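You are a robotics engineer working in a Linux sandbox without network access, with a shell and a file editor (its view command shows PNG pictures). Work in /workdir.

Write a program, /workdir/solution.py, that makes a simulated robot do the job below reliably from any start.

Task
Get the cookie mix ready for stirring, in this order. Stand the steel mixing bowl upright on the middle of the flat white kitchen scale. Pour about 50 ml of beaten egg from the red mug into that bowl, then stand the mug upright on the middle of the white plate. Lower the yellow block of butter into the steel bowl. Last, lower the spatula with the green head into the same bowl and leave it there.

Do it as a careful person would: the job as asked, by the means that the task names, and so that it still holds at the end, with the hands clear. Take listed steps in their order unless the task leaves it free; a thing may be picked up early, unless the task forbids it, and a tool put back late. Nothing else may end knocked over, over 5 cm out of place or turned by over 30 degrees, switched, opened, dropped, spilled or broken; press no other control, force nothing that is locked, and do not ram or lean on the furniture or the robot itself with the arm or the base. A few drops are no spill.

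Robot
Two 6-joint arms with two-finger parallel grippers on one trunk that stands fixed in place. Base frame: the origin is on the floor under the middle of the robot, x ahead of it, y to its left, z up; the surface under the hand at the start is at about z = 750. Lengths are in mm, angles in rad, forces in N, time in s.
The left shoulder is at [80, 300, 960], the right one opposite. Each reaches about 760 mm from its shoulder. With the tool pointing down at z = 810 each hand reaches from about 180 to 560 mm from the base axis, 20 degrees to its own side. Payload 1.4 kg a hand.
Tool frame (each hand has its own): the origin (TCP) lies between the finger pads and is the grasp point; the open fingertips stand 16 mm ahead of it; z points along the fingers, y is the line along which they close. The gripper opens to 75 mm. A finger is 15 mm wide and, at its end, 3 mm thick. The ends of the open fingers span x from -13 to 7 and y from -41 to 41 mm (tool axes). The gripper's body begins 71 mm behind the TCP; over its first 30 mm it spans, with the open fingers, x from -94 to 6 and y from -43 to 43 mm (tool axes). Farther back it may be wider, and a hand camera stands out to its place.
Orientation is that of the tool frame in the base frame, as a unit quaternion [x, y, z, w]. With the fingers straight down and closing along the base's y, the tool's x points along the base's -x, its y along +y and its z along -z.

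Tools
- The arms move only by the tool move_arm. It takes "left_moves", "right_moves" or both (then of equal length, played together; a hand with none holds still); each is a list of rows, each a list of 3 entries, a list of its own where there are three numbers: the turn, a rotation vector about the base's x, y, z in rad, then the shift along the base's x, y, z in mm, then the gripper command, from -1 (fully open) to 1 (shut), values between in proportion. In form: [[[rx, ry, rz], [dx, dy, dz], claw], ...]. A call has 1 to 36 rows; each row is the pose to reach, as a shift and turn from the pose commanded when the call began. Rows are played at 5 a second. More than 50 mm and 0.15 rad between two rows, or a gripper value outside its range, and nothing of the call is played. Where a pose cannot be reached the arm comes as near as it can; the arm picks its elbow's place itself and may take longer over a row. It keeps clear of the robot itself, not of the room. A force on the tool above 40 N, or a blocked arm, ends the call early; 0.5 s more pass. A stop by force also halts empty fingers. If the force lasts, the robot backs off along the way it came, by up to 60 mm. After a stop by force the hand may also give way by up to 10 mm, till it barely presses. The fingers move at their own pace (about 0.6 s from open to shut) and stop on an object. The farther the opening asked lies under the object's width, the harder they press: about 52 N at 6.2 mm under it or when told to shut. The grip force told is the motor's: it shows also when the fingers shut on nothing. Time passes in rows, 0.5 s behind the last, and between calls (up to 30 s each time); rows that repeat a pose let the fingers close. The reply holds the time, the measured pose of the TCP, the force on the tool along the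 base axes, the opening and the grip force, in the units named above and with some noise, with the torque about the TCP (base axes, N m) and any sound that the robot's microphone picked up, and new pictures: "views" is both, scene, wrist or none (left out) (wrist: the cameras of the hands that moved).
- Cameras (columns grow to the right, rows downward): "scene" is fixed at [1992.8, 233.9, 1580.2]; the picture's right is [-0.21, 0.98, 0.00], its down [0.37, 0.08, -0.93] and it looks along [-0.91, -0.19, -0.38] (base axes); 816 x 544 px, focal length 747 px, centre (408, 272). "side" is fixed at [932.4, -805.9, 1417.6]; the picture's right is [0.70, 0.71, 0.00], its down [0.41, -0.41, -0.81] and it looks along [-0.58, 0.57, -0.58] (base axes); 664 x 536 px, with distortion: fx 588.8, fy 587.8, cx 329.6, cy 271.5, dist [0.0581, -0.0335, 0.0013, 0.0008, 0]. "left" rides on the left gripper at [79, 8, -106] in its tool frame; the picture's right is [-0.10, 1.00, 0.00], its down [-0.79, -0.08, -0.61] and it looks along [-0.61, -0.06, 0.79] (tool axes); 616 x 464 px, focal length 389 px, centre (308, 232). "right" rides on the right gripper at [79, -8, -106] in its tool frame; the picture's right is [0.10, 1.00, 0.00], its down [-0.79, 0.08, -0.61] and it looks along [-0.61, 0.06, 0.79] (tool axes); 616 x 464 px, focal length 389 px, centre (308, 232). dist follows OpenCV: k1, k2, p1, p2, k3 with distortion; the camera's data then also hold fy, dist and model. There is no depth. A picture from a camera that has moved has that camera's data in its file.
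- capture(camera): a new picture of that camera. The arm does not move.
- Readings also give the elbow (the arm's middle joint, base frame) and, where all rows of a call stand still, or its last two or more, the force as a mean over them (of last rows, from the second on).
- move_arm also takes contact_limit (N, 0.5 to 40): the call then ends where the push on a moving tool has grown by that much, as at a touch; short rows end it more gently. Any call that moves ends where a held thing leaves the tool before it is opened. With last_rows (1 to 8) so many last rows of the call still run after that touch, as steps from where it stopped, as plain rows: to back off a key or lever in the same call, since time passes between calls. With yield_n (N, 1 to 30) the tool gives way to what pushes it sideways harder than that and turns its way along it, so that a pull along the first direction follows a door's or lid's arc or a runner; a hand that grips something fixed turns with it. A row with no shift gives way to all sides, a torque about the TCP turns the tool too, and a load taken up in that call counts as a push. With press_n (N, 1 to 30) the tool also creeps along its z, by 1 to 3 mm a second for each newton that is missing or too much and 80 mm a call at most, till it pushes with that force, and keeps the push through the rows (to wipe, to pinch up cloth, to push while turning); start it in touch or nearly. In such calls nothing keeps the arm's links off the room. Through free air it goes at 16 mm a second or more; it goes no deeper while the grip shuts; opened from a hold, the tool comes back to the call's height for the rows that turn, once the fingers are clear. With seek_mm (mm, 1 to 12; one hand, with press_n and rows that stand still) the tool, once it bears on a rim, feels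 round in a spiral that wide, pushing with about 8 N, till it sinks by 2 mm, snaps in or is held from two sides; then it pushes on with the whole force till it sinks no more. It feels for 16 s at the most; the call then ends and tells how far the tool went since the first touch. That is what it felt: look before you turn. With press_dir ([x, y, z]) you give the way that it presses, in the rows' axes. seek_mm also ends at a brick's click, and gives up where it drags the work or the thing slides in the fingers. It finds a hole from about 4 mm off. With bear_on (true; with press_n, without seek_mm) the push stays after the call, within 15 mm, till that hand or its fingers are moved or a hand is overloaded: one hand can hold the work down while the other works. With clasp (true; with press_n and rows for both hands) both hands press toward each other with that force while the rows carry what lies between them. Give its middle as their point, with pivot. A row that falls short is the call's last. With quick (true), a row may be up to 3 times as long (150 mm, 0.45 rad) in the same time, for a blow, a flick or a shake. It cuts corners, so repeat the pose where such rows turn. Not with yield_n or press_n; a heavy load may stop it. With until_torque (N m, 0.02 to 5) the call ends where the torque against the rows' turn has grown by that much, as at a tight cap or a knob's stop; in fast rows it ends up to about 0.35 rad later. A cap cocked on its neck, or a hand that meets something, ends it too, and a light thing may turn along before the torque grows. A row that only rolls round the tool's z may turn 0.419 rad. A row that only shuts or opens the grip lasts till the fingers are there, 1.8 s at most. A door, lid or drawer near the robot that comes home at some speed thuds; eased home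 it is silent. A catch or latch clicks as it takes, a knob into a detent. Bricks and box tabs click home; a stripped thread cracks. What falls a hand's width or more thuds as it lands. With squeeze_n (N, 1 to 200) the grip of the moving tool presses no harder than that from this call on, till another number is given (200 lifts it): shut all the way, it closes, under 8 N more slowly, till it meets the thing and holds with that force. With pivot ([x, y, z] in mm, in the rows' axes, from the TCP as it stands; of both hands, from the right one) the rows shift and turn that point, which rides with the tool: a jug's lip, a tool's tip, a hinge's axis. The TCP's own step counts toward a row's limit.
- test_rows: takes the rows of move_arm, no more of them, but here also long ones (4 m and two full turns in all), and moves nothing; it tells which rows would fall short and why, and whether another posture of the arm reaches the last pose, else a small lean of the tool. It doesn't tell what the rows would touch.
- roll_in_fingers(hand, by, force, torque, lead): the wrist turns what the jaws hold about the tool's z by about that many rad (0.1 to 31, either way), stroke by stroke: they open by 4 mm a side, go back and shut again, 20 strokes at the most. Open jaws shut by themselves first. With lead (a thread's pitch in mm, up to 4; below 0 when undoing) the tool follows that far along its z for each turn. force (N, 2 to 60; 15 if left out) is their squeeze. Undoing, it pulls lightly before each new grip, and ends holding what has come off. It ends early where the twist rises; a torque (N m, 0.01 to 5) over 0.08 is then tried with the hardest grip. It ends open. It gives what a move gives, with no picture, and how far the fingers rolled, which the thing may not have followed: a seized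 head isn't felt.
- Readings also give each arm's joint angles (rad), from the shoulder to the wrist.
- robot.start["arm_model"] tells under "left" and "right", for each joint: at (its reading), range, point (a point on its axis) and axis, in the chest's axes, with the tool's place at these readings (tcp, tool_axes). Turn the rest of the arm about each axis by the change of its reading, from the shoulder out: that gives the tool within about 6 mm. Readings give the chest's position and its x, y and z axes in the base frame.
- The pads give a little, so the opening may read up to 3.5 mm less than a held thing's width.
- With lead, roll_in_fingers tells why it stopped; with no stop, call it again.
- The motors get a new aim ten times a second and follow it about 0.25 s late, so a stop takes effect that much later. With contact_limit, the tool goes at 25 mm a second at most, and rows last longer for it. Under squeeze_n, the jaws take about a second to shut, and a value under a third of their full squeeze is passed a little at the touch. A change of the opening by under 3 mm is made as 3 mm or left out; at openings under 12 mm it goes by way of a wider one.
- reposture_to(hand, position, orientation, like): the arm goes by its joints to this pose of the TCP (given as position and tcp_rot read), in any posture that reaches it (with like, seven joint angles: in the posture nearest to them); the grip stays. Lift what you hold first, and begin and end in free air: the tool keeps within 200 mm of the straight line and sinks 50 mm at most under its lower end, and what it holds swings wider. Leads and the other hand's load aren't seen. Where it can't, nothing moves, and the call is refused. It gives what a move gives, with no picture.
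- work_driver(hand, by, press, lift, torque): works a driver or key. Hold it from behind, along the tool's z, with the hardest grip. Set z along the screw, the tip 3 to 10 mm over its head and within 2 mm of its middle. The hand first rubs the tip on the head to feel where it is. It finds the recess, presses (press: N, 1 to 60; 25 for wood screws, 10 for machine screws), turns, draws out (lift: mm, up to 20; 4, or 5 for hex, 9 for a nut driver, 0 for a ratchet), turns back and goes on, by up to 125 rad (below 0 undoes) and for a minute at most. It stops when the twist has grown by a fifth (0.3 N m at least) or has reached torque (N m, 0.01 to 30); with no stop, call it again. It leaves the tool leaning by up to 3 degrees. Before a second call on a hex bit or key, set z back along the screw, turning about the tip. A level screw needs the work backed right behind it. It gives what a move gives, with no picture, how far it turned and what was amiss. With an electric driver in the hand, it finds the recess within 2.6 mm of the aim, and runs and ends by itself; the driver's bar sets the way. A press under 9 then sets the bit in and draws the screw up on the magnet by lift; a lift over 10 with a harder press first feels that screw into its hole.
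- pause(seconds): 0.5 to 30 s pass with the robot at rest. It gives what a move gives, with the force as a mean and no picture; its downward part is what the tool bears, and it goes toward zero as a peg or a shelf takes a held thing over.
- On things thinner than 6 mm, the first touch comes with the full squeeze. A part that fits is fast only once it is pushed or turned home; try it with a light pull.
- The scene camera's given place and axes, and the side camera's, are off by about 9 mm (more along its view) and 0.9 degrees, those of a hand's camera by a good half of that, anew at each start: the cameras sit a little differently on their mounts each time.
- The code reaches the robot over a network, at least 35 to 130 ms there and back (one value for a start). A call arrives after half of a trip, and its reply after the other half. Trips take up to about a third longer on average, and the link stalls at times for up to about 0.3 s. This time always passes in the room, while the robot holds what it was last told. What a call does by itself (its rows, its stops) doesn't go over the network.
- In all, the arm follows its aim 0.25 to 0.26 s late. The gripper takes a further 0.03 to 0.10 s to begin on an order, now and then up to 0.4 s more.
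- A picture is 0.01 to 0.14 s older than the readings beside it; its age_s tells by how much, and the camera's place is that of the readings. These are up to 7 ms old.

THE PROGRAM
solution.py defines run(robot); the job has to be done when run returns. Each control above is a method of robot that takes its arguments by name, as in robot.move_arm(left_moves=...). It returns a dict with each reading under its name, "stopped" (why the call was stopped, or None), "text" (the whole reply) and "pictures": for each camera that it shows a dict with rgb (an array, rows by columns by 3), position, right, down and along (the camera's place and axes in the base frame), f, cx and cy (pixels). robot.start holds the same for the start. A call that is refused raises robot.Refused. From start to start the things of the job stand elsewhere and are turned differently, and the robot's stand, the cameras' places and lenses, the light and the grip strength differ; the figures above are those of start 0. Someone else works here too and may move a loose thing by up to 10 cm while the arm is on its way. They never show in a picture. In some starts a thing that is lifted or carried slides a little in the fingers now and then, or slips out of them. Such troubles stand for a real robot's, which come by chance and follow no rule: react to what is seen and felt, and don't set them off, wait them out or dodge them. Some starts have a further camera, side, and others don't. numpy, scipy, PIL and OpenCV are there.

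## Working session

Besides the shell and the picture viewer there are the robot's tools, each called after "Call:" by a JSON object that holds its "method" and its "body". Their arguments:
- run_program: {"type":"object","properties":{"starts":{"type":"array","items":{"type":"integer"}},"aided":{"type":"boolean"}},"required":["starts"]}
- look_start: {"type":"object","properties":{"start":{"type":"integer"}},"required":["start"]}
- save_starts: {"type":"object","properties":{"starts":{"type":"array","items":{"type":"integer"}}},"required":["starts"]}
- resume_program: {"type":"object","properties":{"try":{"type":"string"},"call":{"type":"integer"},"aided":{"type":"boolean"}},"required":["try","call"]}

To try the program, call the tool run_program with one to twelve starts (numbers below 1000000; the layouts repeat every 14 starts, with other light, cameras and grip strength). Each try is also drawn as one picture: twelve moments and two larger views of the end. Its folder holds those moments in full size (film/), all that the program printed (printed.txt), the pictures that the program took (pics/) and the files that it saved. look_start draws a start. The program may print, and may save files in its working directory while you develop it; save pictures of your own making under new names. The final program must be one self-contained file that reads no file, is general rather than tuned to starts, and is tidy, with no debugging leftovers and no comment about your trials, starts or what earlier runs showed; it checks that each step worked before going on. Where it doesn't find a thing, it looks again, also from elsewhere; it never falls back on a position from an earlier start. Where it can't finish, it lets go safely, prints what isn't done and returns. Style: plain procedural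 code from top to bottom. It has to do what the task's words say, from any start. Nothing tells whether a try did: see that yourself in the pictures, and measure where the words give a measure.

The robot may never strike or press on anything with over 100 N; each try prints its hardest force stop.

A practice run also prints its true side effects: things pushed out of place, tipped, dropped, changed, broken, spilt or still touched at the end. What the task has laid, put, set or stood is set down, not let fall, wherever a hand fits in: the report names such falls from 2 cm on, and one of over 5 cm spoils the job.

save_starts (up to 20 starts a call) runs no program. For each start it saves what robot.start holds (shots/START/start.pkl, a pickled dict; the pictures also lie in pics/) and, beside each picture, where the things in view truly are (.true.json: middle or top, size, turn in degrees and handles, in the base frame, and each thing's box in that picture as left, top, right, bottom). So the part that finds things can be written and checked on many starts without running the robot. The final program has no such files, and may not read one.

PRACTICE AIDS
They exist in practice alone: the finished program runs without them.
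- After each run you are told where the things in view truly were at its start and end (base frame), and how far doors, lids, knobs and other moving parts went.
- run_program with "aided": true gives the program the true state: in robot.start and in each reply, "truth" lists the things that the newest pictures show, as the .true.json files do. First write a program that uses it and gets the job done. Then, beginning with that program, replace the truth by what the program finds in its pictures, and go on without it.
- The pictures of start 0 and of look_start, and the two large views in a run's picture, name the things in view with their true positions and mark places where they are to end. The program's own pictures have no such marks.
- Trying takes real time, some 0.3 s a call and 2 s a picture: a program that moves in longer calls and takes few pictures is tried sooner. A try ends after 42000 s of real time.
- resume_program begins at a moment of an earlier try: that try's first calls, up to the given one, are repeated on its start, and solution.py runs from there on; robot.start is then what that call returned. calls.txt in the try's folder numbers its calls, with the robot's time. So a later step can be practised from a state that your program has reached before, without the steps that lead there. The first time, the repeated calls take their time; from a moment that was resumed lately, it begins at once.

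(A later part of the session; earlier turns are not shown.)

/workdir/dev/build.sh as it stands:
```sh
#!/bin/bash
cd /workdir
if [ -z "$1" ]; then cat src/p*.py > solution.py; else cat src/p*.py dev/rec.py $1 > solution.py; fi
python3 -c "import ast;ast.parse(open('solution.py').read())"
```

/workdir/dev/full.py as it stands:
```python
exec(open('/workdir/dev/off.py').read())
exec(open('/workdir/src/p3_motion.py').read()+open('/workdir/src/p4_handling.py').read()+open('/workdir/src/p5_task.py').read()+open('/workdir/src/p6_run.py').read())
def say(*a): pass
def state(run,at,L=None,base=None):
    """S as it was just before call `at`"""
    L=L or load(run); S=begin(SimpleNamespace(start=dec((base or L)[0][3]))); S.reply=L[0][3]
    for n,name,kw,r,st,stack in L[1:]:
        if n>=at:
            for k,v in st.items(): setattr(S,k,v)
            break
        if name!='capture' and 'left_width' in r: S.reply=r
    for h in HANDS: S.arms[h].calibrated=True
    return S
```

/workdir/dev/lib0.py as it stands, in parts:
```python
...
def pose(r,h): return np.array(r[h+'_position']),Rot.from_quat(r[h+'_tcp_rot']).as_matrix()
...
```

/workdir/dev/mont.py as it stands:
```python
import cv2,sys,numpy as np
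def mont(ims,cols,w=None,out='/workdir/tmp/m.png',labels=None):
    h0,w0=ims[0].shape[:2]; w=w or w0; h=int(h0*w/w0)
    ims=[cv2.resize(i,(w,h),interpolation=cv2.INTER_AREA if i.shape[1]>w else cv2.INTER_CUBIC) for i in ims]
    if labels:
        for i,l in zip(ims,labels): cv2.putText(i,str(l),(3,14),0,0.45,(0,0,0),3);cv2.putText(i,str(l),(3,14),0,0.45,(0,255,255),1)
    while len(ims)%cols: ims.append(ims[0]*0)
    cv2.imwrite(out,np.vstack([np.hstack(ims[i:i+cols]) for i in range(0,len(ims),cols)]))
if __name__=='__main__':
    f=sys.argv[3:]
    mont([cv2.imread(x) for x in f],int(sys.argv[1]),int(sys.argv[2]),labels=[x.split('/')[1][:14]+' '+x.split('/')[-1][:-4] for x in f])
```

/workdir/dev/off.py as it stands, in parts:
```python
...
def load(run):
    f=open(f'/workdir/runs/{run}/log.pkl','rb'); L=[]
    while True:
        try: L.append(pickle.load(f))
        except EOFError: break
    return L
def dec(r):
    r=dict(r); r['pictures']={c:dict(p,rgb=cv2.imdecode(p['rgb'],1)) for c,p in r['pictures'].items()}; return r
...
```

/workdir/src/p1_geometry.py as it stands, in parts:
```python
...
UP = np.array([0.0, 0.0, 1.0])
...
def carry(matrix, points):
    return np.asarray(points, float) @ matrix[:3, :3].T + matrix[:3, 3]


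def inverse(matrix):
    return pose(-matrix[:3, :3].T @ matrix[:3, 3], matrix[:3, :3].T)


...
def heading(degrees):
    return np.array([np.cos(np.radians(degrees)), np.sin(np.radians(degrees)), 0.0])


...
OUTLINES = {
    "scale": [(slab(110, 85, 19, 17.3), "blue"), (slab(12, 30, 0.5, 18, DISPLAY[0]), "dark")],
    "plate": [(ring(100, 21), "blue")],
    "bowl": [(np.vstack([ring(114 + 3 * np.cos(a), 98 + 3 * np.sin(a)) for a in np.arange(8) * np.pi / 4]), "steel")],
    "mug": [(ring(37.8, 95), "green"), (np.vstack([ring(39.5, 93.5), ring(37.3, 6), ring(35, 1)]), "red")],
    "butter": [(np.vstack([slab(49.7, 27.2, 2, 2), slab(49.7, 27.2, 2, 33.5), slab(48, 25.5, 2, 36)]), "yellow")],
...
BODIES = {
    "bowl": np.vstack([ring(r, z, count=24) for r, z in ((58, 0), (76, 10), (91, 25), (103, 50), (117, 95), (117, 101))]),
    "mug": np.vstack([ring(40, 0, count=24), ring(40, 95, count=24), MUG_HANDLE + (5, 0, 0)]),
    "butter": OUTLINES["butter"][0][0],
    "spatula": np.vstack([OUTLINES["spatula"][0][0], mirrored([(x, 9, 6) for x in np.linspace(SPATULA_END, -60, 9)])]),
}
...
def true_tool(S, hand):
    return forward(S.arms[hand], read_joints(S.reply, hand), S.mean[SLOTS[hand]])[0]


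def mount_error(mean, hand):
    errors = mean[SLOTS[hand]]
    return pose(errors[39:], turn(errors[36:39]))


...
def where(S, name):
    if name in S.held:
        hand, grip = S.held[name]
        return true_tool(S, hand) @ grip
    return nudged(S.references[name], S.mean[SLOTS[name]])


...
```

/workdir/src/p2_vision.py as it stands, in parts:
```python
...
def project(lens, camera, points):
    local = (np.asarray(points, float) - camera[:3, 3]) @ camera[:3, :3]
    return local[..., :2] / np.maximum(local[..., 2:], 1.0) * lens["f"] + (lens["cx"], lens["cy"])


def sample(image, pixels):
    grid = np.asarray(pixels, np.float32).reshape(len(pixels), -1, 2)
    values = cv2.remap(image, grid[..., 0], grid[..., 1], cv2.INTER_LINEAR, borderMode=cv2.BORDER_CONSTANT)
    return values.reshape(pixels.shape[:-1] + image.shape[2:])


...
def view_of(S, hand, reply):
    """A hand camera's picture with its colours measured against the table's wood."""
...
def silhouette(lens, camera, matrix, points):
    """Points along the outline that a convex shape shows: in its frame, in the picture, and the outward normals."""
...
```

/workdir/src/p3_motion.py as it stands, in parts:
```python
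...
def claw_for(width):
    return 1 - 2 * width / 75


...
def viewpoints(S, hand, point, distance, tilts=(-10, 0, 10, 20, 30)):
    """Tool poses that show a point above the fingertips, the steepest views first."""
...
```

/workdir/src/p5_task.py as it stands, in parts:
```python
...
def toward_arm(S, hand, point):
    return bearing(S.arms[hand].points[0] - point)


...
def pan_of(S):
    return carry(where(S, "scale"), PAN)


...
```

```bash
cd /workdir && cat tmp/t38.py; python3 tmp/t38.py 016_start1004 bowl | head -30
```

```text
exec(open('/workdir/dev/full.py').read())
run,name=sys.argv[1:3]; L=load(run); S=begin(SimpleNamespace(start=dec(L[0][3]))); last=None
for i,(n,nm,kw,r,st,stack) in enumerate(L[1:-1],1):
    if nm!='capture' and 'left_width' in r: S.reply=r
    for k,v in L[i+1][4].items(): setattr(S,k,v)
    t=[t for t in r.get('truth',[]) if t['name']==TN[name]]
    if name in S.held and t and 'weigh' not in stack and 'tip_mug' not in stack:
        t=t[0]; W=where(S,name); c=carry(W,{'mug':(19,0,47),'butter':(0,0,18),'spatula':(-82,0,6),'bowl':(0,0,51)}[name])
        line=f"true {np.array(t['centre'])} tilt {t['tilt']} yaw {t['yaw']} | est-true {(c-t['centre']).round()} tilt {lean(W):.0f} yaw {bearing(W[:3,0]):.0f}"
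        if line!=last: print(n,nm[:4],'/'.join(stack[-3:-1]),line)
        last=line
32 move put/take true [573. 202. 801.] tilt 1 yaw -86.0 | est-true [ 21. -13.   4.] tilt 1 yaw 2
33 move watch/travel true [573. 202. 801.] tilt 1 yaw -86.0 | est-true [ 21. -13.   3.] tilt 1 yaw 2
34 move lift/move true [558. 205. 807.] tilt 7 yaw -85.0 | est-true [ 24. -14.   3.] tilt 5 yaw 2
35 capt carry_bowl/hover true [558. 205. 807.] tilt 7 yaw -85.0 | est-true [-0. 13. -1.] tilt 6 yaw 10
36 move hover/move true [595. 182. 848.] tilt 0 yaw -85.0 | est-true [ 0. 10. -2.] tilt 0 yaw 11
37 capt carry_bowl/hover true [595. 182. 848.] tilt 0 yaw -85.0 | est-true [-1. 12.  0.] tilt 0 yaw 12
38 move hover/move true [600. 177. 844.] tilt 0 yaw -85.0 | est-true [-2. 12. -0.] tilt 1 yaw 12
39 capt carry_bowl/hover true [600. 177. 844.] tilt 0 yaw -85.0 | est-true [-2. 12.  1.] tilt 1 yaw 12
40 move hover/move true [597. 177. 837.] tilt 0 yaw -85.0 | est-true [-1. 12.  2.] tilt 0 yaw 12
43 capt deliver_bowl/carry_bowl true [597. 177. 837.] tilt 0 yaw -85.0 | est-true [-7. 14.  2.] tilt 0 yaw 12
44 move carry_bowl/move true [408.  26. 825.] tilt 1 yaw -109.0 | est-true [ 0. 20.  1.] tilt 1 yaw -13
46 move hover/move true [409.  27. 834.] tilt 1 yaw -109.0 | est-true [-0. 20.  1.] tilt 0 yaw -12
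49 move carry_bowl/move true [595. 172. 846.] tilt 1 yaw -85.0 | est-true [-6. 17.  2.] tilt 1 yaw 12
50 move watch/travel true [596. 172. 846.] tilt 1 yaw -85.0 | est-true [-7. 17.  2.] tilt 1 yaw 12
52 move carry_bowl/move true [409.  27. 830.] tilt 2 yaw -109.0 | est-true [ 0. 20.  1.] tilt 1 yaw -12
53 capt carry_bowl/hover true [409.  27. 830.] tilt 2 yaw -109.0 | est-true [13.  1. -3.] tilt 2 yaw -17
54 move hover/move true [398.  43. 843.] tilt 1 yaw -109.0 | est-true [15.  3. -3.] tilt 1 yaw -17
55 capt carry_bowl/hover true [398.  43. 843.] tilt 1 yaw -109.0 | est-true [13.  2. -3.] tilt 1 yaw -18
57 move set_down/move true [393.  47. 836.] tilt 0 yaw -109.0 | est-true [13.  1. -4.] tilt 0 yaw -18
58 move settle/move true [394.  47. 835.] tilt 0 yaw -109.0 | est-true [13.  1. -3.] tilt 0 yaw -18
59 move set_down/move true [398.  45. 821.] tilt 0 yaw -109.0 | est-true [13.  1. -3.] tilt 0 yaw -18
```

```bash
cd /workdir && cat > tmp/t41.py <<'EOF'
exec(open('/workdir/dev/full.py').read())
runs=sorted(os.path.basename(d) for d in glob.glob('/workdir/runs/01[56]*'))
opts=[(70,0,(400,480,560),(10,20,30,40)),(0,0,(440,520),(10,20,30,40)),(0,0,(480,560),(10,20,30,40)),(0,30,(440,520),(10,20,30,40)),(0,30,(480,560),(20,30,40)),(20,0,(480,560),(20,30,40)),(0,0,(480,560),(30,40))]
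out=[]
for run in runs:
    L=load(run)
    ns=[n for n,name,kw,r,st,stack in L if name=='move_arm' and 'watch' in stack]
    caps=[(n,r) for n,name,kw,r,st,stack in L if name=='capture' and 'carry_bowl' in stack and 'hover' not in stack and 'truth' not in stack]
    at=caps[0][0]; S=state(run,at,L); view0=view_of(S,'right',dec(caps[0][1])); row=[]
    pan=pan_of(S); left=S.reply
    for up,near,dists,tilts in opts:
        p=pan+UP*up+near*heading(toward_arm(S,'right',pan))
        tool=next((t for d in dists for t in viewpoints(S,'right',p,d,tilts)),None)
        if tool is None: row.append('   none   '); continue
        cam=tool@S.arms['right'].mount@mount_error(S.mean,'right')
        bowl=pose(pan+UP*18); free=view0.free.copy()
        rim=silhouette(view0.lens,cam,bowl,OUTLINES['bowl'][0][0])[1]; b=(sample(free,rim)>0.99).mean()
        hull=cv2.convexHull(project(view0.lens,cam,carry(bowl,BODIES['bowl'])).astype(np.int32)); cv2.fillConvexPoly(free,hull,0); cv2.polylines(free,[hull],True,0,8)
        px=np.vstack([silhouette(view0.lens,cam,where(S,'scale'),o)[1] for o,_ in OUTLINES['scale']]); s=(sample(free,px)>0.99).mean()
        d=cam[:3,3]-pan
        row.append(f'{s:.2f}/{b:.2f}/{np.degrees(np.arcsin(d[2]/np.linalg.norm(d))):.0f}')
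    print(run[4:].ljust(10),*row)
EOF
python3 tmp/t41.py
```

```text
start15    0.26/0.97/54 0.61/0.82/49 0.64/0.83/49 0.70/0.74/46 0.70/0.79/46 0.60/0.92/50 0.72/0.81/39
start18    0.30/0.97/55 0.60/0.82/49 0.64/0.85/49 0.70/0.75/46 0.69/0.82/47 0.60/0.93/51 0.71/0.84/39
start2     0.20/0.97/55 0.59/0.82/49 0.60/0.85/49 0.70/0.74/46 0.70/0.81/47 0.56/0.93/51 0.68/0.83/39
start20    0.25/0.99/54 0.60/0.84/48 0.63/0.89/48 0.70/0.79/46 0.70/0.85/46 0.66/0.96/40 0.72/0.88/38
start23    0.25/0.93/56 0.59/0.80/50 0.61/0.82/50 0.70/0.71/47 0.70/0.77/47 0.57/0.88/51 0.71/0.78/40
start25    0.29/0.97/55 0.60/0.82/49 0.64/0.84/49 0.70/0.75/46 0.69/0.79/46 0.60/0.92/51 0.71/0.83/39
start1001  0.15/0.83/56 0.55/0.79/50 0.58/0.82/50 0.66/0.72/48 0.70/0.81/48 0.54/0.89/52 0.64/0.81/40
start1004  0.25/0.96/55 0.59/0.80/49 0.63/0.84/49 0.70/0.72/46 0.70/0.80/47 0.58/0.89/51 0.72/0.80/39
start1006  0.29/0.93/55 0.61/0.81/49 0.64/0.82/49 0.70/0.72/46 0.69/0.77/46 0.60/0.88/50 0.71/0.79/39
start1007  0.46/1.00/53 0.66/0.85/48 0.69/0.88/48 0.70/0.80/45 0.69/0.83/45 0.66/0.96/49 0.71/0.87/38
start1008  0.22/0.96/55 0.37/0.83/60 0.61/0.84/50 0.53/0.77/56 0.70/0.80/47 0.57/0.93/51 0.69/0.82/40
start1011  0.27/0.94/55 0.59/0.80/49 0.62/0.82/49 0.70/0.72/46 0.70/0.77/47 0.58/0.88/51 0.72/0.79/39
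start1013  0.31/0.97/55 0.59/0.82/49 0.63/0.87/49 0.69/0.77/46 0.69/0.83/47 0.59/0.95/51 0.72/0.84/39
start1016  0.35/0.96/54 0.62/0.83/49 0.66/0.86/49 0.70/0.78/46 0.69/0.80/46 0.61/0.93/50 0.72/0.84/39
```

```bash
cd /workdir && cat > tmp/t42.py <<'EOF'
exec(open('/workdir/dev/off.py').read())
for d in sorted(glob.glob('/workdir/runs/01[356]*')):
    run=os.path.basename(d); L=load(run); on=0; row=[]
    for n,name,kw,r,st,stack in L:
        if name!='move_arm': continue
        if kw.get('squeeze_n')==5 or kw.get('squeeze_n')==6: on=6; row.append(f'| dt {r["time_s"]-t:.1f}')
        if on: row.append(f'{r["left_width"]:.1f}/{r["left_grasp_force"]:.1f}'); on-=1
        t=r['time_s']
    print(run[:3],run[9:].ljust(5),*row)
EOF
python3 tmp/t42.py; grep -h -i -B1 -A3 "broken" runs/01[3-4]*/printed.txt | head; python3 - <<'EOF'
import sys; sys.path.insert(0,'/workdir/dev')
exec(open('/workdir/dev/off.py').read())
L=load('016_start1007')
for n,name,kw,r,st,stack in L:
    if kw.get('squeeze_n')==5: print(r['text'][:900])
EOF
```

```text
013 0     | dt 2.5 52.2/5.3 52.2/4.9 52.2/5.4 52.2/5.6 52.2/4.6 52.2/5.8
013 1     | dt 2.2 52.4/5.5 52.4/5.7 52.4/6.0 52.4/6.4 52.4/5.9 52.4/5.9
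013 11    | dt 2.0 53.5/5.2 49.0/16.5 49.2/9.3 49.2/9.0 49.2/9.5 49.2/9.9
013 2    
013 5     | dt 2.2 52.1/5.7 52.1/5.9 52.1/5.6 52.1/5.7 52.1/5.8 52.1/5.7
013 8     | dt 3.3 48.6/15.2 49.3/9.3 49.3/8.6 49.3/8.8 49.3/8.7 49.3/8.4
015 15    | dt 2.1 52.4/4.8 52.4/4.2 52.4/4.4 52.4/4.8 52.4/3.9 52.4/4.8 | dt 2.4 52.2/5.7 52.2/5.7 52.2/5.0 52.2/5.4 52.2/5.4 52.2/5.5
015 18    | dt 2.1 52.6/4.2 52.6/3.7 52.6/3.8 52.6/4.0 52.6/4.2 52.6/4.0
015 2     | dt 2.3 52.3/6.0 52.3/5.9 52.3/6.1 52.3/6.0 52.3/6.3 52.3/6.0
015 20    | dt 2.1 51.5/11.0 51.0/7.3 51.0/7.8 51.0/7.8 51.0/7.7 51.0/7.9
015 23    | dt 1.9 55.9/6.9 52.5/8.4 52.5/8.7 52.5/8.6 52.5/8.9 54.9/8.1 | dt 2.2 51.2/9.6 51.2/6.8 51.2/7.4 51.2/7.7 51.2/8.0 51.2/7.2
015 25    | dt 1.8 55.2/8.7 51.0/8.4 51.0/8.1 51.0/8.4 51.0/8.8 51.0/8.6 | dt 2.1 51.9/4.3 51.9/4.4 51.9/4.3 51.9/4.3 51.9/4.7 51.9/4.6
016 1001  | dt 2.1 51.4/9.7 49.6/8.0 49.6/8.0 49.6/7.8 49.6/8.5 49.6/7.7
016 1004  | dt 2.2 52.0/7.1 52.0/7.1 52.0/6.8 52.0/7.3 52.0/7.6 52.0/7.6
016 1006  | dt 2.6 53.5/3.2 53.5/3.7 53.5/3.3 53.5/3.4 53.5/3.4 53.5/3.2
016 1007  | dt 2.8 50.9/22.3 50.2/7.9 50.2/7.8 50.2/7.6 50.2/8.3 50.2/8.0
016 1008  | dt 2.0 52.5/6.2 52.5/6.6 52.5/6.4 52.5/6.4 52.5/6.2 52.5/6.3 | dt 2.1 52.8/4.7 52.8/5.1 52.8/5.2 52.8/5.3 52.8/5.2 52.8/4.9
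016 1011  | dt 2.9 50.2/16.4 51.0/8.9 51.0/8.5 51.0/8.9 51.0/8.9 51.0/9.3
016 1013  | dt 2.0 52.4/4.6 52.4/3.8 52.4/4.3 52.4/4.7 52.4/4.2 52.4/4.4
016 1016  | dt 2.3 52.3/5.3 52.3/5.4 52.3/5.4 52.3/5.9 52.3/5.6 52.3/5.1
time_s: 254.2
left_position: [326.3, 234.6, 768.9]
left_tcp_rot: [0.527, 0.833, -0.099, 0.135]
left_contact_force: [2.2, 0.5, 0.8]
left_mean force: [-0.13, 0.69, 1.49]
left_moment: [-0.04, 0.15, -0.04]
left_width: 50.9
left_grasp_force: 22.3
left_joint angles: [0.192, 0.307, 0.0, 2.41, 0.239, 1.288, -0.909]
left_elbow: [157.9, 281.1, 1212.0]
right_position: [300.1, -422.7, 986.8]
right_tcp_rot: [0.058, 0.998, -0.004, -0.015]
right_contact_force: [3.2, -0.3, 0.6]
right_mean force: [2.84, -0.63, 0.85]
right_moment: [-0.04, -0.02, -0.02]
right_width: 74.9
right_grasp_force: 0.1
right_joint angles: [-0.414, 0.171, 0.0, 1.616, 1.377, 1.59, -0.297]
right_elbow: [120.0, -326.0, 1220.1]
left joints allow a turn about the tool's z of: [1.047, -3.142]
chest position: [0.1, -0.1, 960.1]
chest axes: [[1.0, 0.0, 0.0], [0.0, 1.0, 0.0], [0.0, 0.0, 1.0]]
```

```bash
cd /workdir && cat > tmp/t43.py <<'EOF'
exec(open('/workdir/dev/full.py').read())
for d in sorted(glob.glob('/workdir/runs/01[56]*')):
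    run=os.path.basename(d); L=load(run)
    for i,(n,name,kw,r,st,stack) in enumerate(L):
        if name=='move_arm' and kw.get('squeeze_n')==5:
            S=state(run,n,L); tool=true_tool(S,'left'); B=where(S,'butter'); g=inverse(B)@tool
            y=g[:3,1]*np.sign(g[1,1])
            def tb(r):
                t=[t for t in r.get('truth',[]) if t['name']=='butter']; return t[0] if t else None
            a,b=tb(L[i-1][3]),tb(r)
            print(run[9:].ljust(5),f'{r["left_width"]:.1f}/{r["left_grasp_force"]:.1f}','grip at',g[:3,3].round(),'skew %.0f roll %.0f'%(np.degrees(y[0]),np.degrees(y[2])),'pitch %.0f'%np.degrees(np.arccos(-g[2,2])),'moved',*( [np.subtract(b['centre'],a['centre']),b['yaw']-a['yaw'],b['tilt']] if a and b else []),'F',r['left_contact_force'])
EOF
python3 tmp/t43.py
```

```text
15    52.4/4.8 grip at [ 1.  0. 24.] skew -0 roll 0 pitch 10 moved [0. 0. 0.] 0.0 0 F [-1.7, 0.6, 0.8]
15    52.2/5.7 grip at [-0.  1. 20.] skew -0 roll 0 pitch 10 moved [0. 1. 0.] 0.0 0 F [1.2, -0.3, -0.9]
18    52.6/4.2 grip at [ 0. -1. 22.] skew -0 roll -0 pitch 0 moved [0. 0. 0.] 0.0 0 F [0.1, -1.0, 0.7]
2     52.3/6.0 grip at [-1.  1. 22.] skew 0 roll 0 pitch 10 moved [0. 0. 0.] -1.0 0 F [-0.9, 0.8, 1.4]
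20    51.5/11.0 grip at [-1.  0. 22.] skew -0 roll 0 pitch 30 moved [0. 0. 0.] 0.0 0 F [0.8, 0.6, 1.8]
23    55.9/6.9 grip at [-1. -1. 27.] skew 2 roll -10 pitch 14 moved [ 0. -1.  0.] 0.0 0 F [-0.1, 0.9, 0.0]
23    51.2/9.6 grip at [-0. -1. 22.] skew 0 roll -0 pitch 10 moved [0. 0. 0.] 0.0 0 F [-0.4, 1.0, 1.7]
25    55.2/8.7 grip at [ 1.  0. 27.] skew 3 roll 9 pitch 22 moved [0. 0. 0.] -1.0 1 F [-0.9, 0.6, 1.9]
25    51.9/4.3 grip at [-1.  0. 22.] skew 0 roll 0 pitch 10 moved [0. 0. 0.] 0.0 0 F [0.2, 1.0, 2.2]
1001  51.4/9.7 grip at [ 1. -1. 22.] skew -0 roll -0 pitch 0 moved [0. 0. 0.] 0.0 0 F [-0.5, -0.5, 1.8]
1004  52.0/7.1 grip at [-0. -2. 23.] skew 0 roll -0 pitch 10 moved [1. 0. 0.] 0.0 0 F [-1.3, -0.2, 1.5]
1006  53.5/3.2 grip at [-1.  0. 23.] skew -0 roll 0 pitch 10 moved [-2.  0.  0.] -1.0 0 F [-2.5, 0.2, 1.7]
1007  50.9/22.3 grip at [-1.  0. 23.] skew 0 roll 0 pitch 20 moved [-1.  0.  0.] 0.0 0 F [2.2, 0.5, 0.8]
1008  52.5/6.2 grip at [-0. -0. 22.] skew -0 roll 0 pitch 20 moved [0. 0. 0.] 0.0 0 F [0.6, 1.0, 0.8]
1008  52.8/4.7 grip at [ 1. -0. 22.] skew -0 roll -0 pitch 20 moved [ 1. -1.  0.] 0.0 0 F [-0.5, 0.1, 2.3]
1011  50.2/16.4 grip at [-1. -0. 22.] skew -0 roll 0 pitch 10 moved [ 0. -1.  0.] 0.0 0 F [-2.6, 1.2, 3.2]
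1013  52.4/4.6 grip at [-1.  0. 21.] skew 0 roll 0 pitch 10 moved [0. 0. 0.] 0.0 0 F [0.4, 1.2, 2.6]
1016  52.3/5.3 grip at [ 1. -0. 21.] skew -0 roll -0 pitch 10 moved [0. 0. 0.] 0.0 0 F [2.0, -0.1, 0.4]
```

```bash
cd /workdir && grep -n "take/set_claw" runs/016_start1007/out.txt | cut -c1-60; cat > tmp/body_g.py <<'EOF'
def run(robot):
    z=[0,0,0]
    for sq,pre in [(5,72),(3,72),(4,72),(5,60),(3,60),(2,72)]:
        row=[]
        for k in range(6):
            robot.move_arm(left_moves=[[z,z,claw_for(72)]]*2,squeeze_n=200)
            if pre<72: robot.move_arm(left_moves=[[z,z,claw_for(pre)]]*2,squeeze_n=200)
            r=robot.move_arm(left_moves=[[z,z,1]]*2,squeeze_n=sq)
            q=robot.move_arm(left_moves=[[z,z,1]]*3)
            row.append(f"{r['left_width']:.1f}/{r['left_grasp_force']:.0f}>{q['left_width']:.1f}/{q['left_grasp_force']:.0f}")
        print(sq,pre,*row)
    robot.move_arm(left_moves=[[z,z,claw_for(72)]]*2,squeeze_n=200)
EOF
dev/build.sh tmp/body_g.py
```

```text
26:  #31 put/take/set_claw l 2 t 51.1 [467.2, 218.9, 833.2] 
65:  #70 put/take/set_claw r 2 t 110.9 [428.5, -179.8, 832.4
164:  #194 put/take/set_claw l 2 t 254.2 [326.3, 234.6, 768.
185:  #215 put/take/set_claw l 2 t 291.0 [337.8, 448.0, 768.
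```

Call:
{"method": "resume_program", "body": {"try": "016_start1007", "call": 193, "aided": true}}

```text
start 1007: the program ran to its end; ended at 433 s after 121 calls; force stops 0; side effects: none; picture: runs/017_start1007/film.png
truly, at the start (base frame, mm): steel mixing bowl middle [570.0, 200.0, 801.0], turned -90.0 degrees; kitchen scale pan top [398.0, 50.0, 768.0], turned -90.0 degrees; mug middle [407.0, -146.0, 797.0], turned -167.0 degrees; side plate middle [352.0, -351.0, 761.0], turned 179.0 degrees; butter middle [325.0, 238.0, 768.0], turned 117.0 degrees; silicone spatula middle [337.0, 450.0, 756.0], turned 145.0 degrees; lid middle [570.0, 420.0, 853.0], turned -80.0 degrees; choc spread jar middle [570.0, 420.0, 805.0], turned -80.0 degrees; kitchen scale middle [380.0, 50.0, 759.0], turned -90.0 degrees; kitchen scale tare button middle [294.0, -5.0, 769.0], slid to -0.0 (shut 0.0, open 2.0); checked tea towel middle [679.0, -157.0, 752.0], its own corners [[620.0, -345.0, 751.0], [619.0, -344.0, 753.0], [874.0, -185.0, 753.0], [875.0, -186.0, 751.0]], 51% lying open; wooden spoon middle [680.0, -425.0, 758.0], turned 2.0 degrees; teaspoon middle [350.0, 700.0, 757.0], turned -90.0 degrees; salt drum lid middle [814.0, 305.0, 928.0], turned -65.0 degrees; salt drum middle [814.0, 305.0, 840.0], turned -65.0 degrees
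truly, at the end (base frame, mm): steel mixing bowl middle [397.0, 47.0, 819.0], turned -109.0 degrees; kitchen scale pan top [398.0, 50.0, 768.0], turned -90.0 degrees; mug middle [338.0, -347.0, 802.0], turned 164.0 degrees; side plate middle [352.0, -351.0, 761.0], turned 180.0 degrees; butter middle [323.0, 238.0, 768.0], turned 117.0 degrees; silicone spatula middle [337.0, 450.0, 756.0], turned 145.0 degrees; kitchen scale middle [380.0, 50.0, 759.0], turned -90.0 degrees; kitchen scale tare button middle [294.0, -5.0, 769.0], slid to -0.0 (shut 0.0, open 2.0); choc spread jar middle [570.0, 420.0, 805.0], turned -80.0 degrees; lid middle [570.0, 420.0, 853.0], turned -80.0 degrees; teaspoon middle [350.0, 700.0, 757.0], turned -90.0 degrees
truly, parts that move: kitchen scale tare button slides from 0 (shut) to 2 (open) mm: -0 at the start, -0 to -0 on the way, -0 at the end; dial turns from 0 (shut) to 355 (open) degrees: 0 at the start, 0 to 0 on the way, 0 at the end
5 72 53.5/3>53.5/3 53.3/4>53.3/4 52.1/8>52.1/8 49.7/16>49.9/8 50.9/4>50.9/5 50.6/5>50.6/5
3 72 50.6/5>50.6/5 50.6/5>50.6/5 50.6/5>50.6/5 50.6/5>50.6/5 51.4/3>51.4/3 50.9/4>50.9/4
4 72 50.9/5>50.9/5 50.9/5>50.9/5 50.6/5>50.6/5 50.6/5>50.6/5 50.6/5>50.6/5 51.4/3>51.4/3
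5 60 50.2/7>50.2/8 50.9/4>50.9/4 50.9/4>50.6/5 51.4/3>51.4/3 51.1/4>51.1/4 50.9/5>50.9/5
3 60 50.6/5>50.6/5 51.4/3>51.4/3 50.9/4>50.9/4 51.6/3>51.6/2 50.6/5>50.6/5 50.6/5>50.6/5
2 72 50.6/6>50.6/5 51.4/3>51.4/2 50.9/4>50.9/4 50.9/4>50.9/5 50.6/5>50.6/5 50.6/5>50.6/5
```

```bash
cd /workdir && cat > tmp/body_g.py <<'EOF'
def run(robot):
    z=[0,0,0]
    for sq,pre,n in [(2,72,6),(3,72,12),(3.5,72,10),(4,72,10)]:
        row=[]
        for k in range(n):
            robot.move_arm(left_moves=[[z,z,claw_for(72)]]*2,squeeze_n=200)
            r=robot.move_arm(left_moves=[[z,z,1]]*2,squeeze_n=sq)
            q=robot.move_arm(left_moves=[[z,z,1]]*3)
            row.append(f"{r['left_grasp_force']:.0f}>{q['left_width']:.1f}/{q['left_mean force'][2] if 0 else q['left_grasp_force']:.1f}")
            if sq<=3 and k<2:
                q=robot.move_arm(left_moves=[[z,[0,0,3*i],1] for i in range(1,7)]+[[z,[0,0,18],1]]*8)
                t=[t for t in robot.capture(camera='left')['truth'] if t['name']=='butter'][0]
                row.append(f"(lift {q['left_position'][2]-r['left_position'][2]:.0f} butter z {t['centre'][2]} tilt {t['tilt']} w {q['left_width']})")
                robot.move_arm(left_moves=[[z,[0,0,-3*i],1] for i in range(1,7)])
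        print(sq,*row)
    robot.move_arm(left_moves=[[z,z,claw_for(72)]]*2,squeeze_n=200)
EOF
dev/build.sh tmp/body_g.py
```

```text
(no output)
```

Call:
{"method": "resume_program", "body": {"try": "016_start1007", "call": 193, "aided": true}}

```text
start 1007: the program ran to its end; ended at 459 s after 127 calls; force stops 0; side effects: none; picture: runs/018_start1007/film.png
truly, at the start (base frame, mm): steel mixing bowl middle [570.0, 200.0, 801.0], turned -90.0 degrees; kitchen scale pan top [398.0, 50.0, 768.0], turned -90.0 degrees; mug middle [407.0, -146.0, 797.0], turned -167.0 degrees; side plate middle [352.0, -351.0, 761.0], turned 179.0 degrees; butter middle [325.0, 238.0, 768.0], turned 117.0 degrees; silicone spatula middle [337.0, 450.0, 756.0], turned 145.0 degrees; lid middle [570.0, 420.0, 853.0], turned -80.0 degrees; choc spread jar middle [570.0, 420.0, 805.0], turned -80.0 degrees; kitchen scale middle [380.0, 50.0, 759.0], turned -90.0 degrees; kitchen scale tare button middle [294.0, -5.0, 769.0], slid to -0.0 (shut 0.0, open 2.0); checked tea towel middle [679.0, -157.0, 752.0], its own corners [[620.0, -345.0, 751.0], [619.0, -344.0, 753.0], [874.0, -185.0, 753.0], [875.0, -186.0, 751.0]], 51% lying open; wooden spoon middle [680.0, -425.0, 758.0], turned 2.0 degrees; teaspoon middle [350.0, 700.0, 757.0], turned -90.0 degrees; salt drum lid middle [814.0, 305.0, 928.0], turned -65.0 degrees; salt drum middle [814.0, 305.0, 840.0], turned -65.0 degrees
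truly, at the end (base frame, mm): steel mixing bowl middle [397.0, 47.0, 819.0], turned -109.0 degrees; mug middle [338.0, -347.0, 802.0], turned 164.0 degrees; side plate middle [352.0, -351.0, 761.0], turned 180.0 degrees; butter middle [320.0, 239.0, 768.0], turned 118.0 degrees; silicone spatula middle [337.0, 450.0, 756.0], turned 145.0 degrees; kitchen scale middle [380.0, 50.0, 759.0], turned -90.0 degrees; kitchen scale tare button middle [294.0, -5.0, 769.0], slid to -0.0 (shut 0.0, open 2.0); choc spread jar middle [570.0, 420.0, 805.0], turned -80.0 degrees; lid middle [570.0, 420.0, 853.0], turned -80.0 degrees; teaspoon middle [350.0, 700.0, 757.0], turned -90.0 degrees
truly, parts that move: kitchen scale tare button slides from 0 (shut) to 2 (open) mm: -0 at the start, -0 to -0 on the way, -0 at the end
2 3>53.5/3.0 (lift 9 butter z 776.0 tilt 2 w 53.5) 3>53.3/3.7 (lift 10 butter z 777.0 tilt 1 w 53.3) 2>53.8/3.0 2>54.0/2.0 3>53.5/2.7 2>54.0/2.0
3 9>52.1/7.0 (lift 9 butter z 776.0 tilt 1 w 52.1) 2>53.5/2.4 (lift 8 butter z 770.0 tilt 2 w 53.3) 4>53.0/3.9 2>53.5/2.6 9>51.8/6.5 2>53.3/2.1 5>52.3/4.8 17>50.6/6.2 6>50.9/6.3 5>51.1/5.2 5>51.1/5.2 3>51.8/3.6
3.5 4>51.6/4.2 2>52.1/2.7 6>51.1/5.3 6>51.1/5.3 3>51.8/3.6 4>51.6/4.5 3>52.1/3.1 4>51.6/3.3 4>51.4/4.0 3>52.1/2.7
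4 5>51.1/4.8 4>51.6/3.7 4>51.6/4.4 5>51.4/4.5 2>52.1/2.6 3>51.8/3.0 4>51.6/4.1 5>51.4/3.9 3>52.1/2.3 5>51.1/5.1
```

```bash
cd /workdir && python3 - <<'EOF'
import json,glob
s=set()
for f in glob.glob('/workdir/shots/*/pics/*scene.true.json'):
    d=json.load(open(f)); d=d if isinstance(d,list) else d.get('things',d)
    for t in d:
        if t['name']=='butter': s.add(tuple(t.get('size',[])))
print(s)
EOF
cat > tmp/body_g.py <<'EOF'
def run(robot):
    z=[0,0,0]
    def claw(c,n=2,**k):
        r=robot.move_arm(left_moves=[[z,z,c]]*n,**k); return f"{r['left_width']:.1f}/{r['left_grasp_force']:.1f}"
    for w,sq,then,n in [(53,5,0,6),(52.3,5,0,10),(52.3,200,0,4),(52.6,5,4.5,16)]:
        row=[]
        for k in range(n):
            claw(claw_for(72),squeeze_n=200)
            s=claw(claw_for(w),squeeze_n=sq)
            s+='>'+(claw(1,squeeze_n=then) if then else claw(claw_for(w),3))
            row.append(s)
        print(w,sq,then,*row)
    claw(claw_for(72),squeeze_n=200)
EOF
dev/build.sh tmp/body_g.py
```

```text
{(100.0, 55.0, 36.0)}
```

Call:
{"method": "resume_program", "body": {"try": "016_start1007", "call": 193}}

```text
start 1007: the program ran to its end; ended at 412 s after 109 calls; force stops 0; side effects: none; picture: runs/019_start1007/film.png
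truly, at the start (base frame, mm): steel mixing bowl middle [570.0, 200.0, 801.0], turned -90.0 degrees; kitchen scale pan top [398.0, 50.0, 768.0], turned -90.0 degrees; mug middle [407.0, -146.0, 797.0], turned -167.0 degrees; side plate middle [352.0, -351.0, 761.0], turned 179.0 degrees; butter middle [325.0, 238.0, 768.0], turned 117.0 degrees; silicone spatula middle [337.0, 450.0, 756.0], turned 145.0 degrees; lid middle [570.0, 420.0, 853.0], turned -80.0 degrees; choc spread jar middle [570.0, 420.0, 805.0], turned -80.0 degrees; kitchen scale middle [380.0, 50.0, 759.0], turned -90.0 degrees; kitchen scale tare button middle [294.0, -5.0, 769.0], slid to -0.0 (shut 0.0, open 2.0); checked tea towel middle [679.0, -157.0, 752.0], its own corners [[620.0, -345.0, 751.0], [619.0, -344.0, 753.0], [874.0, -185.0, 753.0], [875.0, -186.0, 751.0]], 51% lying open; wooden spoon middle [680.0, -425.0, 758.0], turned 2.0 degrees; teaspoon middle [350.0, 700.0, 757.0], turned -90.0 degrees; salt drum lid middle [814.0, 305.0, 928.0], turned -65.0 degrees; salt drum middle [814.0, 305.0, 840.0], turned -65.0 degrees
truly, at the end (base frame, mm): steel mixing bowl middle [397.0, 47.0, 819.0], turned -109.0 degrees; mug middle [338.0, -347.0, 802.0], turned 164.0 degrees; side plate middle [352.0, -351.0, 761.0], turned 180.0 degrees; butter middle [324.0, 238.0, 768.0], turned 117.0 degrees; silicone spatula middle [337.0, 450.0, 756.0], turned 145.0 degrees; kitchen scale middle [380.0, 50.0, 759.0], turned -90.0 degrees; kitchen scale tare button middle [294.0, -5.0, 769.0], slid to -0.0 (shut 0.0, open 2.0); choc spread jar middle [570.0, 420.0, 805.0], turned -80.0 degrees; lid middle [570.0, 420.0, 853.0], turned -80.0 degrees; teaspoon middle [350.0, 700.0, 757.0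], turned -90.0 degrees
truly, parts that move: kitchen scale tare button slides from 0 (shut) to 2 (open) mm: -0 at the start, -0 to -0 on the way, -0 at the end
53 5 0 53.5/3.2>53.5/3.0 53.3/4.0>53.3/3.7 52.1/7.9>52.1/7.9 52.1/7.8>52.1/8.6 52.1/8.3>52.1/8.9 51.6/10.9>51.6/11.1
52.3 5 0 53.3/3.2>53.3/4.4 52.1/7.9>52.1/7.7 52.1/8.6>52.1/8.3 51.6/11.4>51.6/10.9 53.3/4.1>53.3/3.9 52.1/8.2>52.1/7.4 52.6/5.8>52.6/5.5 53.3/3.9>53.3/3.4 52.3/6.6>52.3/7.1 52.8/5.8>52.8/5.6
52.3 200 0 52.1/9.0>52.1/8.1 51.8/9.5>51.8/9.5 52.8/5.4>52.8/5.2 52.3/7.0>52.3/7.0
52.6 5 4.5 52.1/7.5>52.1/7.7 52.1/8.5>52.1/8.1 52.6/6.0>52.6/6.0 53.3/3.9>53.3/4.0 52.1/8.2>52.1/7.8 52.6/6.0>52.6/5.8 53.3/3.6>53.3/3.7 52.1/8.8>52.1/7.9 52.1/7.8>52.1/8.2 52.8/5.7>52.8/5.6 53.3/3.8>53.3/4.3 52.8/5.9>52.8/5.7 52.3/7.3>52.3/7.1 52.1/8.2>52.1/8.6 52.8/5.6>52.8/5.1 53.3/3.4>53.3/3.5
```

```bash
cd /workdir && cat > tmp/body_g.py <<'EOF'
def run(robot):
    z=[0,0,0]
    def claw(c,n=2,**k):
        r=robot.move_arm(left_moves=[[z,z,c]]*n,**k); return f"{r['left_width']:.1f}/{r['left_grasp_force']:.0f}"
    for w,sq,then,n in [(53.3,5.5,5.5,24),(54,5.5,5.5,24)]:
        row=[]
        for k in range(n):
            claw(claw_for(72),squeeze_n=200)
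            s=claw(claw_for(w),squeeze_n=sq).split('/')[1]
            s+='>'+claw(1,squeeze_n=then)
            row.append(s)
        print(w,sq,then,*row)
    claw(claw_for(72),squeeze_n=200)
EOF
dev/build.sh tmp/body_g.py
```

```text
(no output)
```

Call:
{"method": "resume_program", "body": {"try": "016_start1011", "call": 1}}

```text
start 1011: the program ran to its end; ended at 366 s after 145 calls; force stops 0; side effects: none; picture: runs/020_start1011/film.png
truly, at the start (base frame, mm): steel mixing bowl middle [570.0, 200.0, 801.0], turned -90.0 degrees; kitchen scale pan top [398.0, 50.0, 768.0], turned -90.0 degrees; mug middle [307.0, -137.0, 797.0], turned 151.0 degrees; side plate middle [348.0, -410.0, 761.0], turned 67.0 degrees; butter middle [326.0, 248.0, 768.0], turned -7.0 degrees; silicone spatula middle [337.0, 429.0, 756.0], turned -51.0 degrees; lid middle [570.0, 420.0, 853.0], turned -80.0 degrees; choc spread jar middle [570.0, 420.0, 805.0], turned -80.0 degrees; kitchen scale middle [380.0, 50.0, 759.0], turned -90.0 degrees; kitchen scale tare button middle [294.0, -5.0, 769.0], slid to -0.0 (shut 0.0, open 2.0); checked tea towel middle [679.0, -157.0, 752.0], its own corners [[620.0, -345.0, 751.0], [619.0, -344.0, 753.0], [874.0, -185.0, 753.0], [875.0, -186.0, 751.0]], 51% lying open; wooden spoon middle [680.0, -425.0, 758.0], turned 2.0 degrees; teaspoon middle [350.0, 700.0, 757.0], turned -90.0 degrees; salt drum lid middle [814.0, 305.0, 928.0], turned -65.0 degrees; salt drum middle [814.0, 305.0, 840.0], turned -65.0 degrees
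truly, at the end (base frame, mm): steel mixing bowl middle [570.0, 200.0, 801.0], turned -90.0 degrees; kitchen scale pan top [398.0, 50.0, 768.0], turned -90.0 degrees; mug middle [307.0, -137.0, 797.0], turned 151.0 degrees; side plate middle [348.0, -410.0, 761.0], turned 67.0 degrees; butter middle [326.0, 248.0, 768.0], turned -7.0 degrees; silicone spatula middle [337.0, 429.0, 756.0], turned -51.0 degrees; lid middle [570.0, 420.0, 853.0], turned -80.0 degrees; choc spread jar middle [570.0, 420.0, 805.0], turned -80.0 degrees; kitchen scale middle [380.0, 50.0, 759.0], turned -90.0 degrees; kitchen scale tare button middle [294.0, -5.0, 769.0], slid to -0.0 (shut 0.0, open 2.0); checked tea towel middle [679.0, -157.0, 752.0], its own corners [[620.0, -345.0, 751.0], [619.0, -344.0, 753.0], [874.0, -185.0, 753.0], [875.0, -186.0, 751.0]], 51% lying open; wooden spoon middle [680.0, -425.0, 758.0], turned 2.0 degrees; salt drum lid middle [814.0, 305.0, 928.0], turned -65.0 degrees; teaspoon middle [350.0, 700.0, 757.0], turned -90.0 degrees; salt drum middle [814.0, 305.0, 840.0], turned -65.0 degrees
truly, parts that move: kitchen scale tare button slides from 0 (shut) to 2 (open) mm: -0 at the start, -0 to -0 on the way, -0 at the end
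53.3 5.5 5.5 0>0.0/8 0>0.0/23 0>0.0/43 0>0.0/0 0>0.0/19 0>0.0/20 0>0.0/44 0>0.0/25 0>0.0/0 0>0.0/44 0>0.0/15 0>0.0/44 0>0.0/16 0>0.0/42 0>0.0/7 0>0.0/0 0>0.0/31 0>0.0/0 0>0.0/39 0>0.0/0 0>0.0/0 0>0.0/17 0>0.0/3 0>0.0/30
54 5.5 5.5 0>0.0/0 0>0.0/0 0>0.0/44 0>0.0/32 0>0.0/16 0>0.0/16 0>0.0/1 0>0.0/14 0>0.0/44 0>0.0/40 0>0.0/10 0>0.0/4 0>0.0/0 0>0.0/0 0>0.0/43 0>0.0/43 0>0.0/22 0>0.0/1 0>0.3/0 0>0.0/0 0>0.0/0 0>0.0/4 0>0.0/0 0>0.0/26
```

```bash
cd /workdir && grep -n "take/set_claw" runs/016_start1011/out.txt | cut -c1-60
```

```text
28:  #31 put/take/set_claw l 2 t 49.1 [466.0, 216.9, 833.5] 
64:  #67 put/take/set_claw r 2 t 104.1 [298.5, -171.5, 834.1
160:  #189 put/take/set_claw l 2 t 245.8 [325.6, 247.1, 769.
181:  #210 put/take/set_claw l 2 t 282.8 [344.6, 427.2, 767.
```

Call:
{"method": "resume_program", "body": {"try": "016_start1011", "call": 188}}

```text
start 1011: the program ran to its end; ended at 465 s after 145 calls; force stops 0; side effects: butter broken; picture: runs/021_start1011/film.png
truly, at the start (base frame, mm): steel mixing bowl middle [570.0, 200.0, 801.0], turned -90.0 degrees; kitchen scale pan top [398.0, 50.0, 768.0], turned -90.0 degrees; mug middle [307.0, -137.0, 797.0], turned 151.0 degrees; side plate middle [348.0, -410.0, 761.0], turned 67.0 degrees; butter middle [326.0, 248.0, 768.0], turned -7.0 degrees; silicone spatula middle [337.0, 429.0, 756.0], turned -51.0 degrees; lid middle [570.0, 420.0, 853.0], turned -80.0 degrees; choc spread jar middle [570.0, 420.0, 805.0], turned -80.0 degrees; kitchen scale middle [380.0, 50.0, 759.0], turned -90.0 degrees; kitchen scale tare button middle [294.0, -5.0, 769.0], slid to -0.0 (shut 0.0, open 2.0); checked tea towel middle [679.0, -157.0, 752.0], its own corners [[620.0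, -345.0, 751.0], [619.0, -344.0, 753.0], [874.0, -185.0, 753.0], [875.0, -186.0, 751.0]], 51% lying open; wooden spoon middle [680.0, -425.0, 758.0], turned 2.0 degrees; teaspoon middle [350.0, 700.0, 757.0], turned -90.0 degrees; salt drum lid middle [814.0, 305.0, 928.0], turned -65.0 degrees; salt drum middle [814.0, 305.0, 840.0], turned -65.0 degrees
truly, at the end (base frame, mm): steel mixing bowl middle [397.0, 47.0, 819.0], turned -110.0 degrees; kitchen scale pan top [398.0, 50.0, 768.0], turned -90.0 degrees; mug middle [334.0, -402.0, 802.0], turned 153.0 degrees; side plate middle [348.0, -410.0, 761.0], turned 67.0 degrees; butter middle [326.0, 247.0, 768.0], turned -7.0 degrees; silicone spatula middle [337.0, 429.0, 756.0], turned -51.0 degrees; kitchen scale middle [380.0, 50.0, 759.0], turned -90.0 degrees; kitchen scale tare button middle [294.0, -5.0, 769.0], slid to -0.0 (shut 0.0, open 2.0); choc spread jar middle [570.0, 420.0, 805.0], turned -80.0 degrees; lid middle [570.0, 420.0, 853.0], turned -80.0 degrees; teaspoon middle [350.0, 700.0, 757.0], turned -90.0 degrees
truly, parts that move: kitchen scale tare button slides from 0 (shut) to 2 (open) mm: -0 at the start, -0 to -0 on the way, -0 at the end; dial turns from 0 (shut) to 355 (open) degrees: 0 at the start, 0 to 0 on the way, 0 at the end
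53.3 5.5 5.5 7>52.2/6 5>52.5/5 3>50.2/17 0>50.5/7 0>48.7/21 0>50.2/5 0>50.2/5 0>50.8/4 0>48.1/6 0>48.1/11 0>49.9/4 0>49.9/4 0>47.6/19 0>49.6/5 0>49.0/6 0>49.0/8 0>49.6/4 0>49.6/5 0>49.6/5 0>48.1/12 0>49.9/4 0>49.6/4 0>49.3/5 0>49.9/3
54 5.5 5.5 0>48.4/9 0>49.6/5 0>48.7/8 0>48.1/21 0>49.9/4 0>49.6/4 0>49.6/5 0>47.8/20 0>49.0/6 0>49.0/6 0>49.3/6 0>48.4/10 0>49.9/4 0>49.3/5 0>49.9/4 0>49.6/4 0>49.6/4 0>49.3/6 0>49.3/5 0>48.1/12 0>48.1/10 0>48.7/8 0>49.0/6 0>48.4/10
```

```bash
cd /workdir && cat > tmp/body_g.py <<'EOF'
def run(robot):
    z=[0,0,0]
    def claw(c,n=2,**k):
        r=robot.move_arm(left_moves=[[z,z,c]]*n,**k); return f"{r['left_width']:.1f}/{r['left_grasp_force']:.0f}"
    for o,w,sq,n in [(72,53.5,200,10),(72,53,200,14),(58,53,200,12),(72,52.5,200,10),(72,53,9,12),(58,53,9,10),(72,53,200,3)]:
        row=[]
        for k in range(n):
            claw(claw_for(o),squeeze_n=200)
            row.append(claw(claw_for(w),squeeze_n=sq))
        print(o,w,sq,*row)
    claw(claw_for(72),squeeze_n=200)
EOF
dev/build.sh tmp/body_g.py
```

```text
(no output)
```

Call:
{"method": "resume_program", "body": {"try": "016_start1011", "call": 188}}

```text
start 1011: the program ran to its end; ended at 428 s after 143 calls; force stops 0; side effects: butter broken; picture: runs/022_start1011/film.png
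truly, at the start (base frame, mm): steel mixing bowl middle [570.0, 200.0, 801.0], turned -90.0 degrees; kitchen scale pan top [398.0, 50.0, 768.0], turned -90.0 degrees; mug middle [307.0, -137.0, 797.0], turned 151.0 degrees; side plate middle [348.0, -410.0, 761.0], turned 67.0 degrees; butter middle [326.0, 248.0, 768.0], turned -7.0 degrees; silicone spatula middle [337.0, 429.0, 756.0], turned -51.0 degrees; lid middle [570.0, 420.0, 853.0], turned -80.0 degrees; choc spread jar middle [570.0, 420.0, 805.0], turned -80.0 degrees; kitchen scale middle [380.0, 50.0, 759.0], turned -90.0 degrees; kitchen scale tare button middle [294.0, -5.0, 769.0], slid to -0.0 (shut 0.0, open 2.0); checked tea towel middle [679.0, -157.0, 752.0], its own corners [[620.0, -345.0, 751.0], [619.0, -344.0, 753.0], [874.0, -185.0, 753.0], [875.0, -186.0, 751.0]], 51% lying open; wooden spoon middle [680.0, -425.0, 758.0], turned 2.0 degrees; teaspoon middle [350.0, 700.0, 757.0], turned -90.0 degrees; salt drum lid middle [814.0, 305.0, 928.0], turned -65.0 degrees; salt drum middle [814.0, 305.0, 840.0], turned -65.0 degrees
truly, at the end (base frame, mm): steel mixing bowl middle [397.0, 47.0, 819.0], turned -110.0 degrees; mug middle [334.0, -402.0, 802.0], turned 153.0 degrees; side plate middle [348.0, -410.0, 761.0], turned 67.0 degrees; butter middle [326.0, 247.0, 768.0], turned -7.0 degrees; silicone spatula middle [337.0, 429.0, 756.0], turned -51.0 degrees; kitchen scale middle [380.0, 50.0, 759.0], turned -90.0 degrees; kitchen scale tare button middle [294.0, -5.0, 769.0], slid to -0.0 (shut 0.0, open 2.0); choc spread jar middle [570.0, 420.0, 805.0], turned -80.0 degrees; lid middle [570.0, 420.0, 853.0], turned -80.0 degrees; teaspoon middle [350.0, 700.0, 757.0],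 turned -90.0 degrees
truly, parts that move: kitchen scale tare button slides from 0 (shut) to 2 (open) mm: -0 at the start, -0 to -0 on the way, -0 at the end
72 53.5 200 52.5/5 52.5/5 52.5/5 53.6/0 53.6/0 53.6/0 53.6/0 53.6/0 53.6/0 53.6/0
72 53 200 52.8/0 52.8/0 52.8/0 52.8/0 52.8/0 52.8/0 52.8/0 52.8/0 52.8/0 52.8/0 52.8/0 52.8/0 52.8/0 52.8/0
58 53 200 52.8/0 52.8/0 52.8/0 52.8/0 52.8/0 52.8/0 52.8/0 52.8/0 52.8/0 52.8/0 52.8/0 52.8/0
72 52.5 200 52.8/0 52.8/0 52.8/0 52.8/0 52.8/0 52.8/0 52.8/0 52.8/0 52.8/0 52.8/0
72 53 9 53.6/0 52.8/0 52.8/0 52.8/0 52.8/0 52.8/0 52.8/0 52.8/0 53.6/0 52.8/0 52.8/0 52.8/0
58 53 9 54.8/0 53.6/0 54.8/0 54.8/0 53.6/0 53.6/0 54.8/0 53.6/0 54.8/0 54.8/0
72 53 200 52.8/0 52.8/0 52.8/0
```

```bash
cd /workdir && cat > tmp/body_g.py <<'EOF'
def run(robot):
    z=[0,0,0]
    def claw(c,n=2,**k):
        r=robot.move_arm(left_moves=[[z,z,c]]*n,**k); return f"{r['left_width']:.1f}/{r['left_grasp_force']:.0f}"
    for o,w,sq,n in [(72,54.2,4,16),(72,53.6,4,20),(72,53,4,20),(60,53,4,14),(72,52.4,4,14)]:
        row=[]
        for k in range(n):
            claw(claw_for(o),squeeze_n=200)
            row.append(claw(claw_for(w),squeeze_n=sq))
        print(o,w,sq,*row)
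    claw(claw_for(72),squeeze_n=200)
EOF
dev/build.sh tmp/body_g.py
```

```text
(no output)
```

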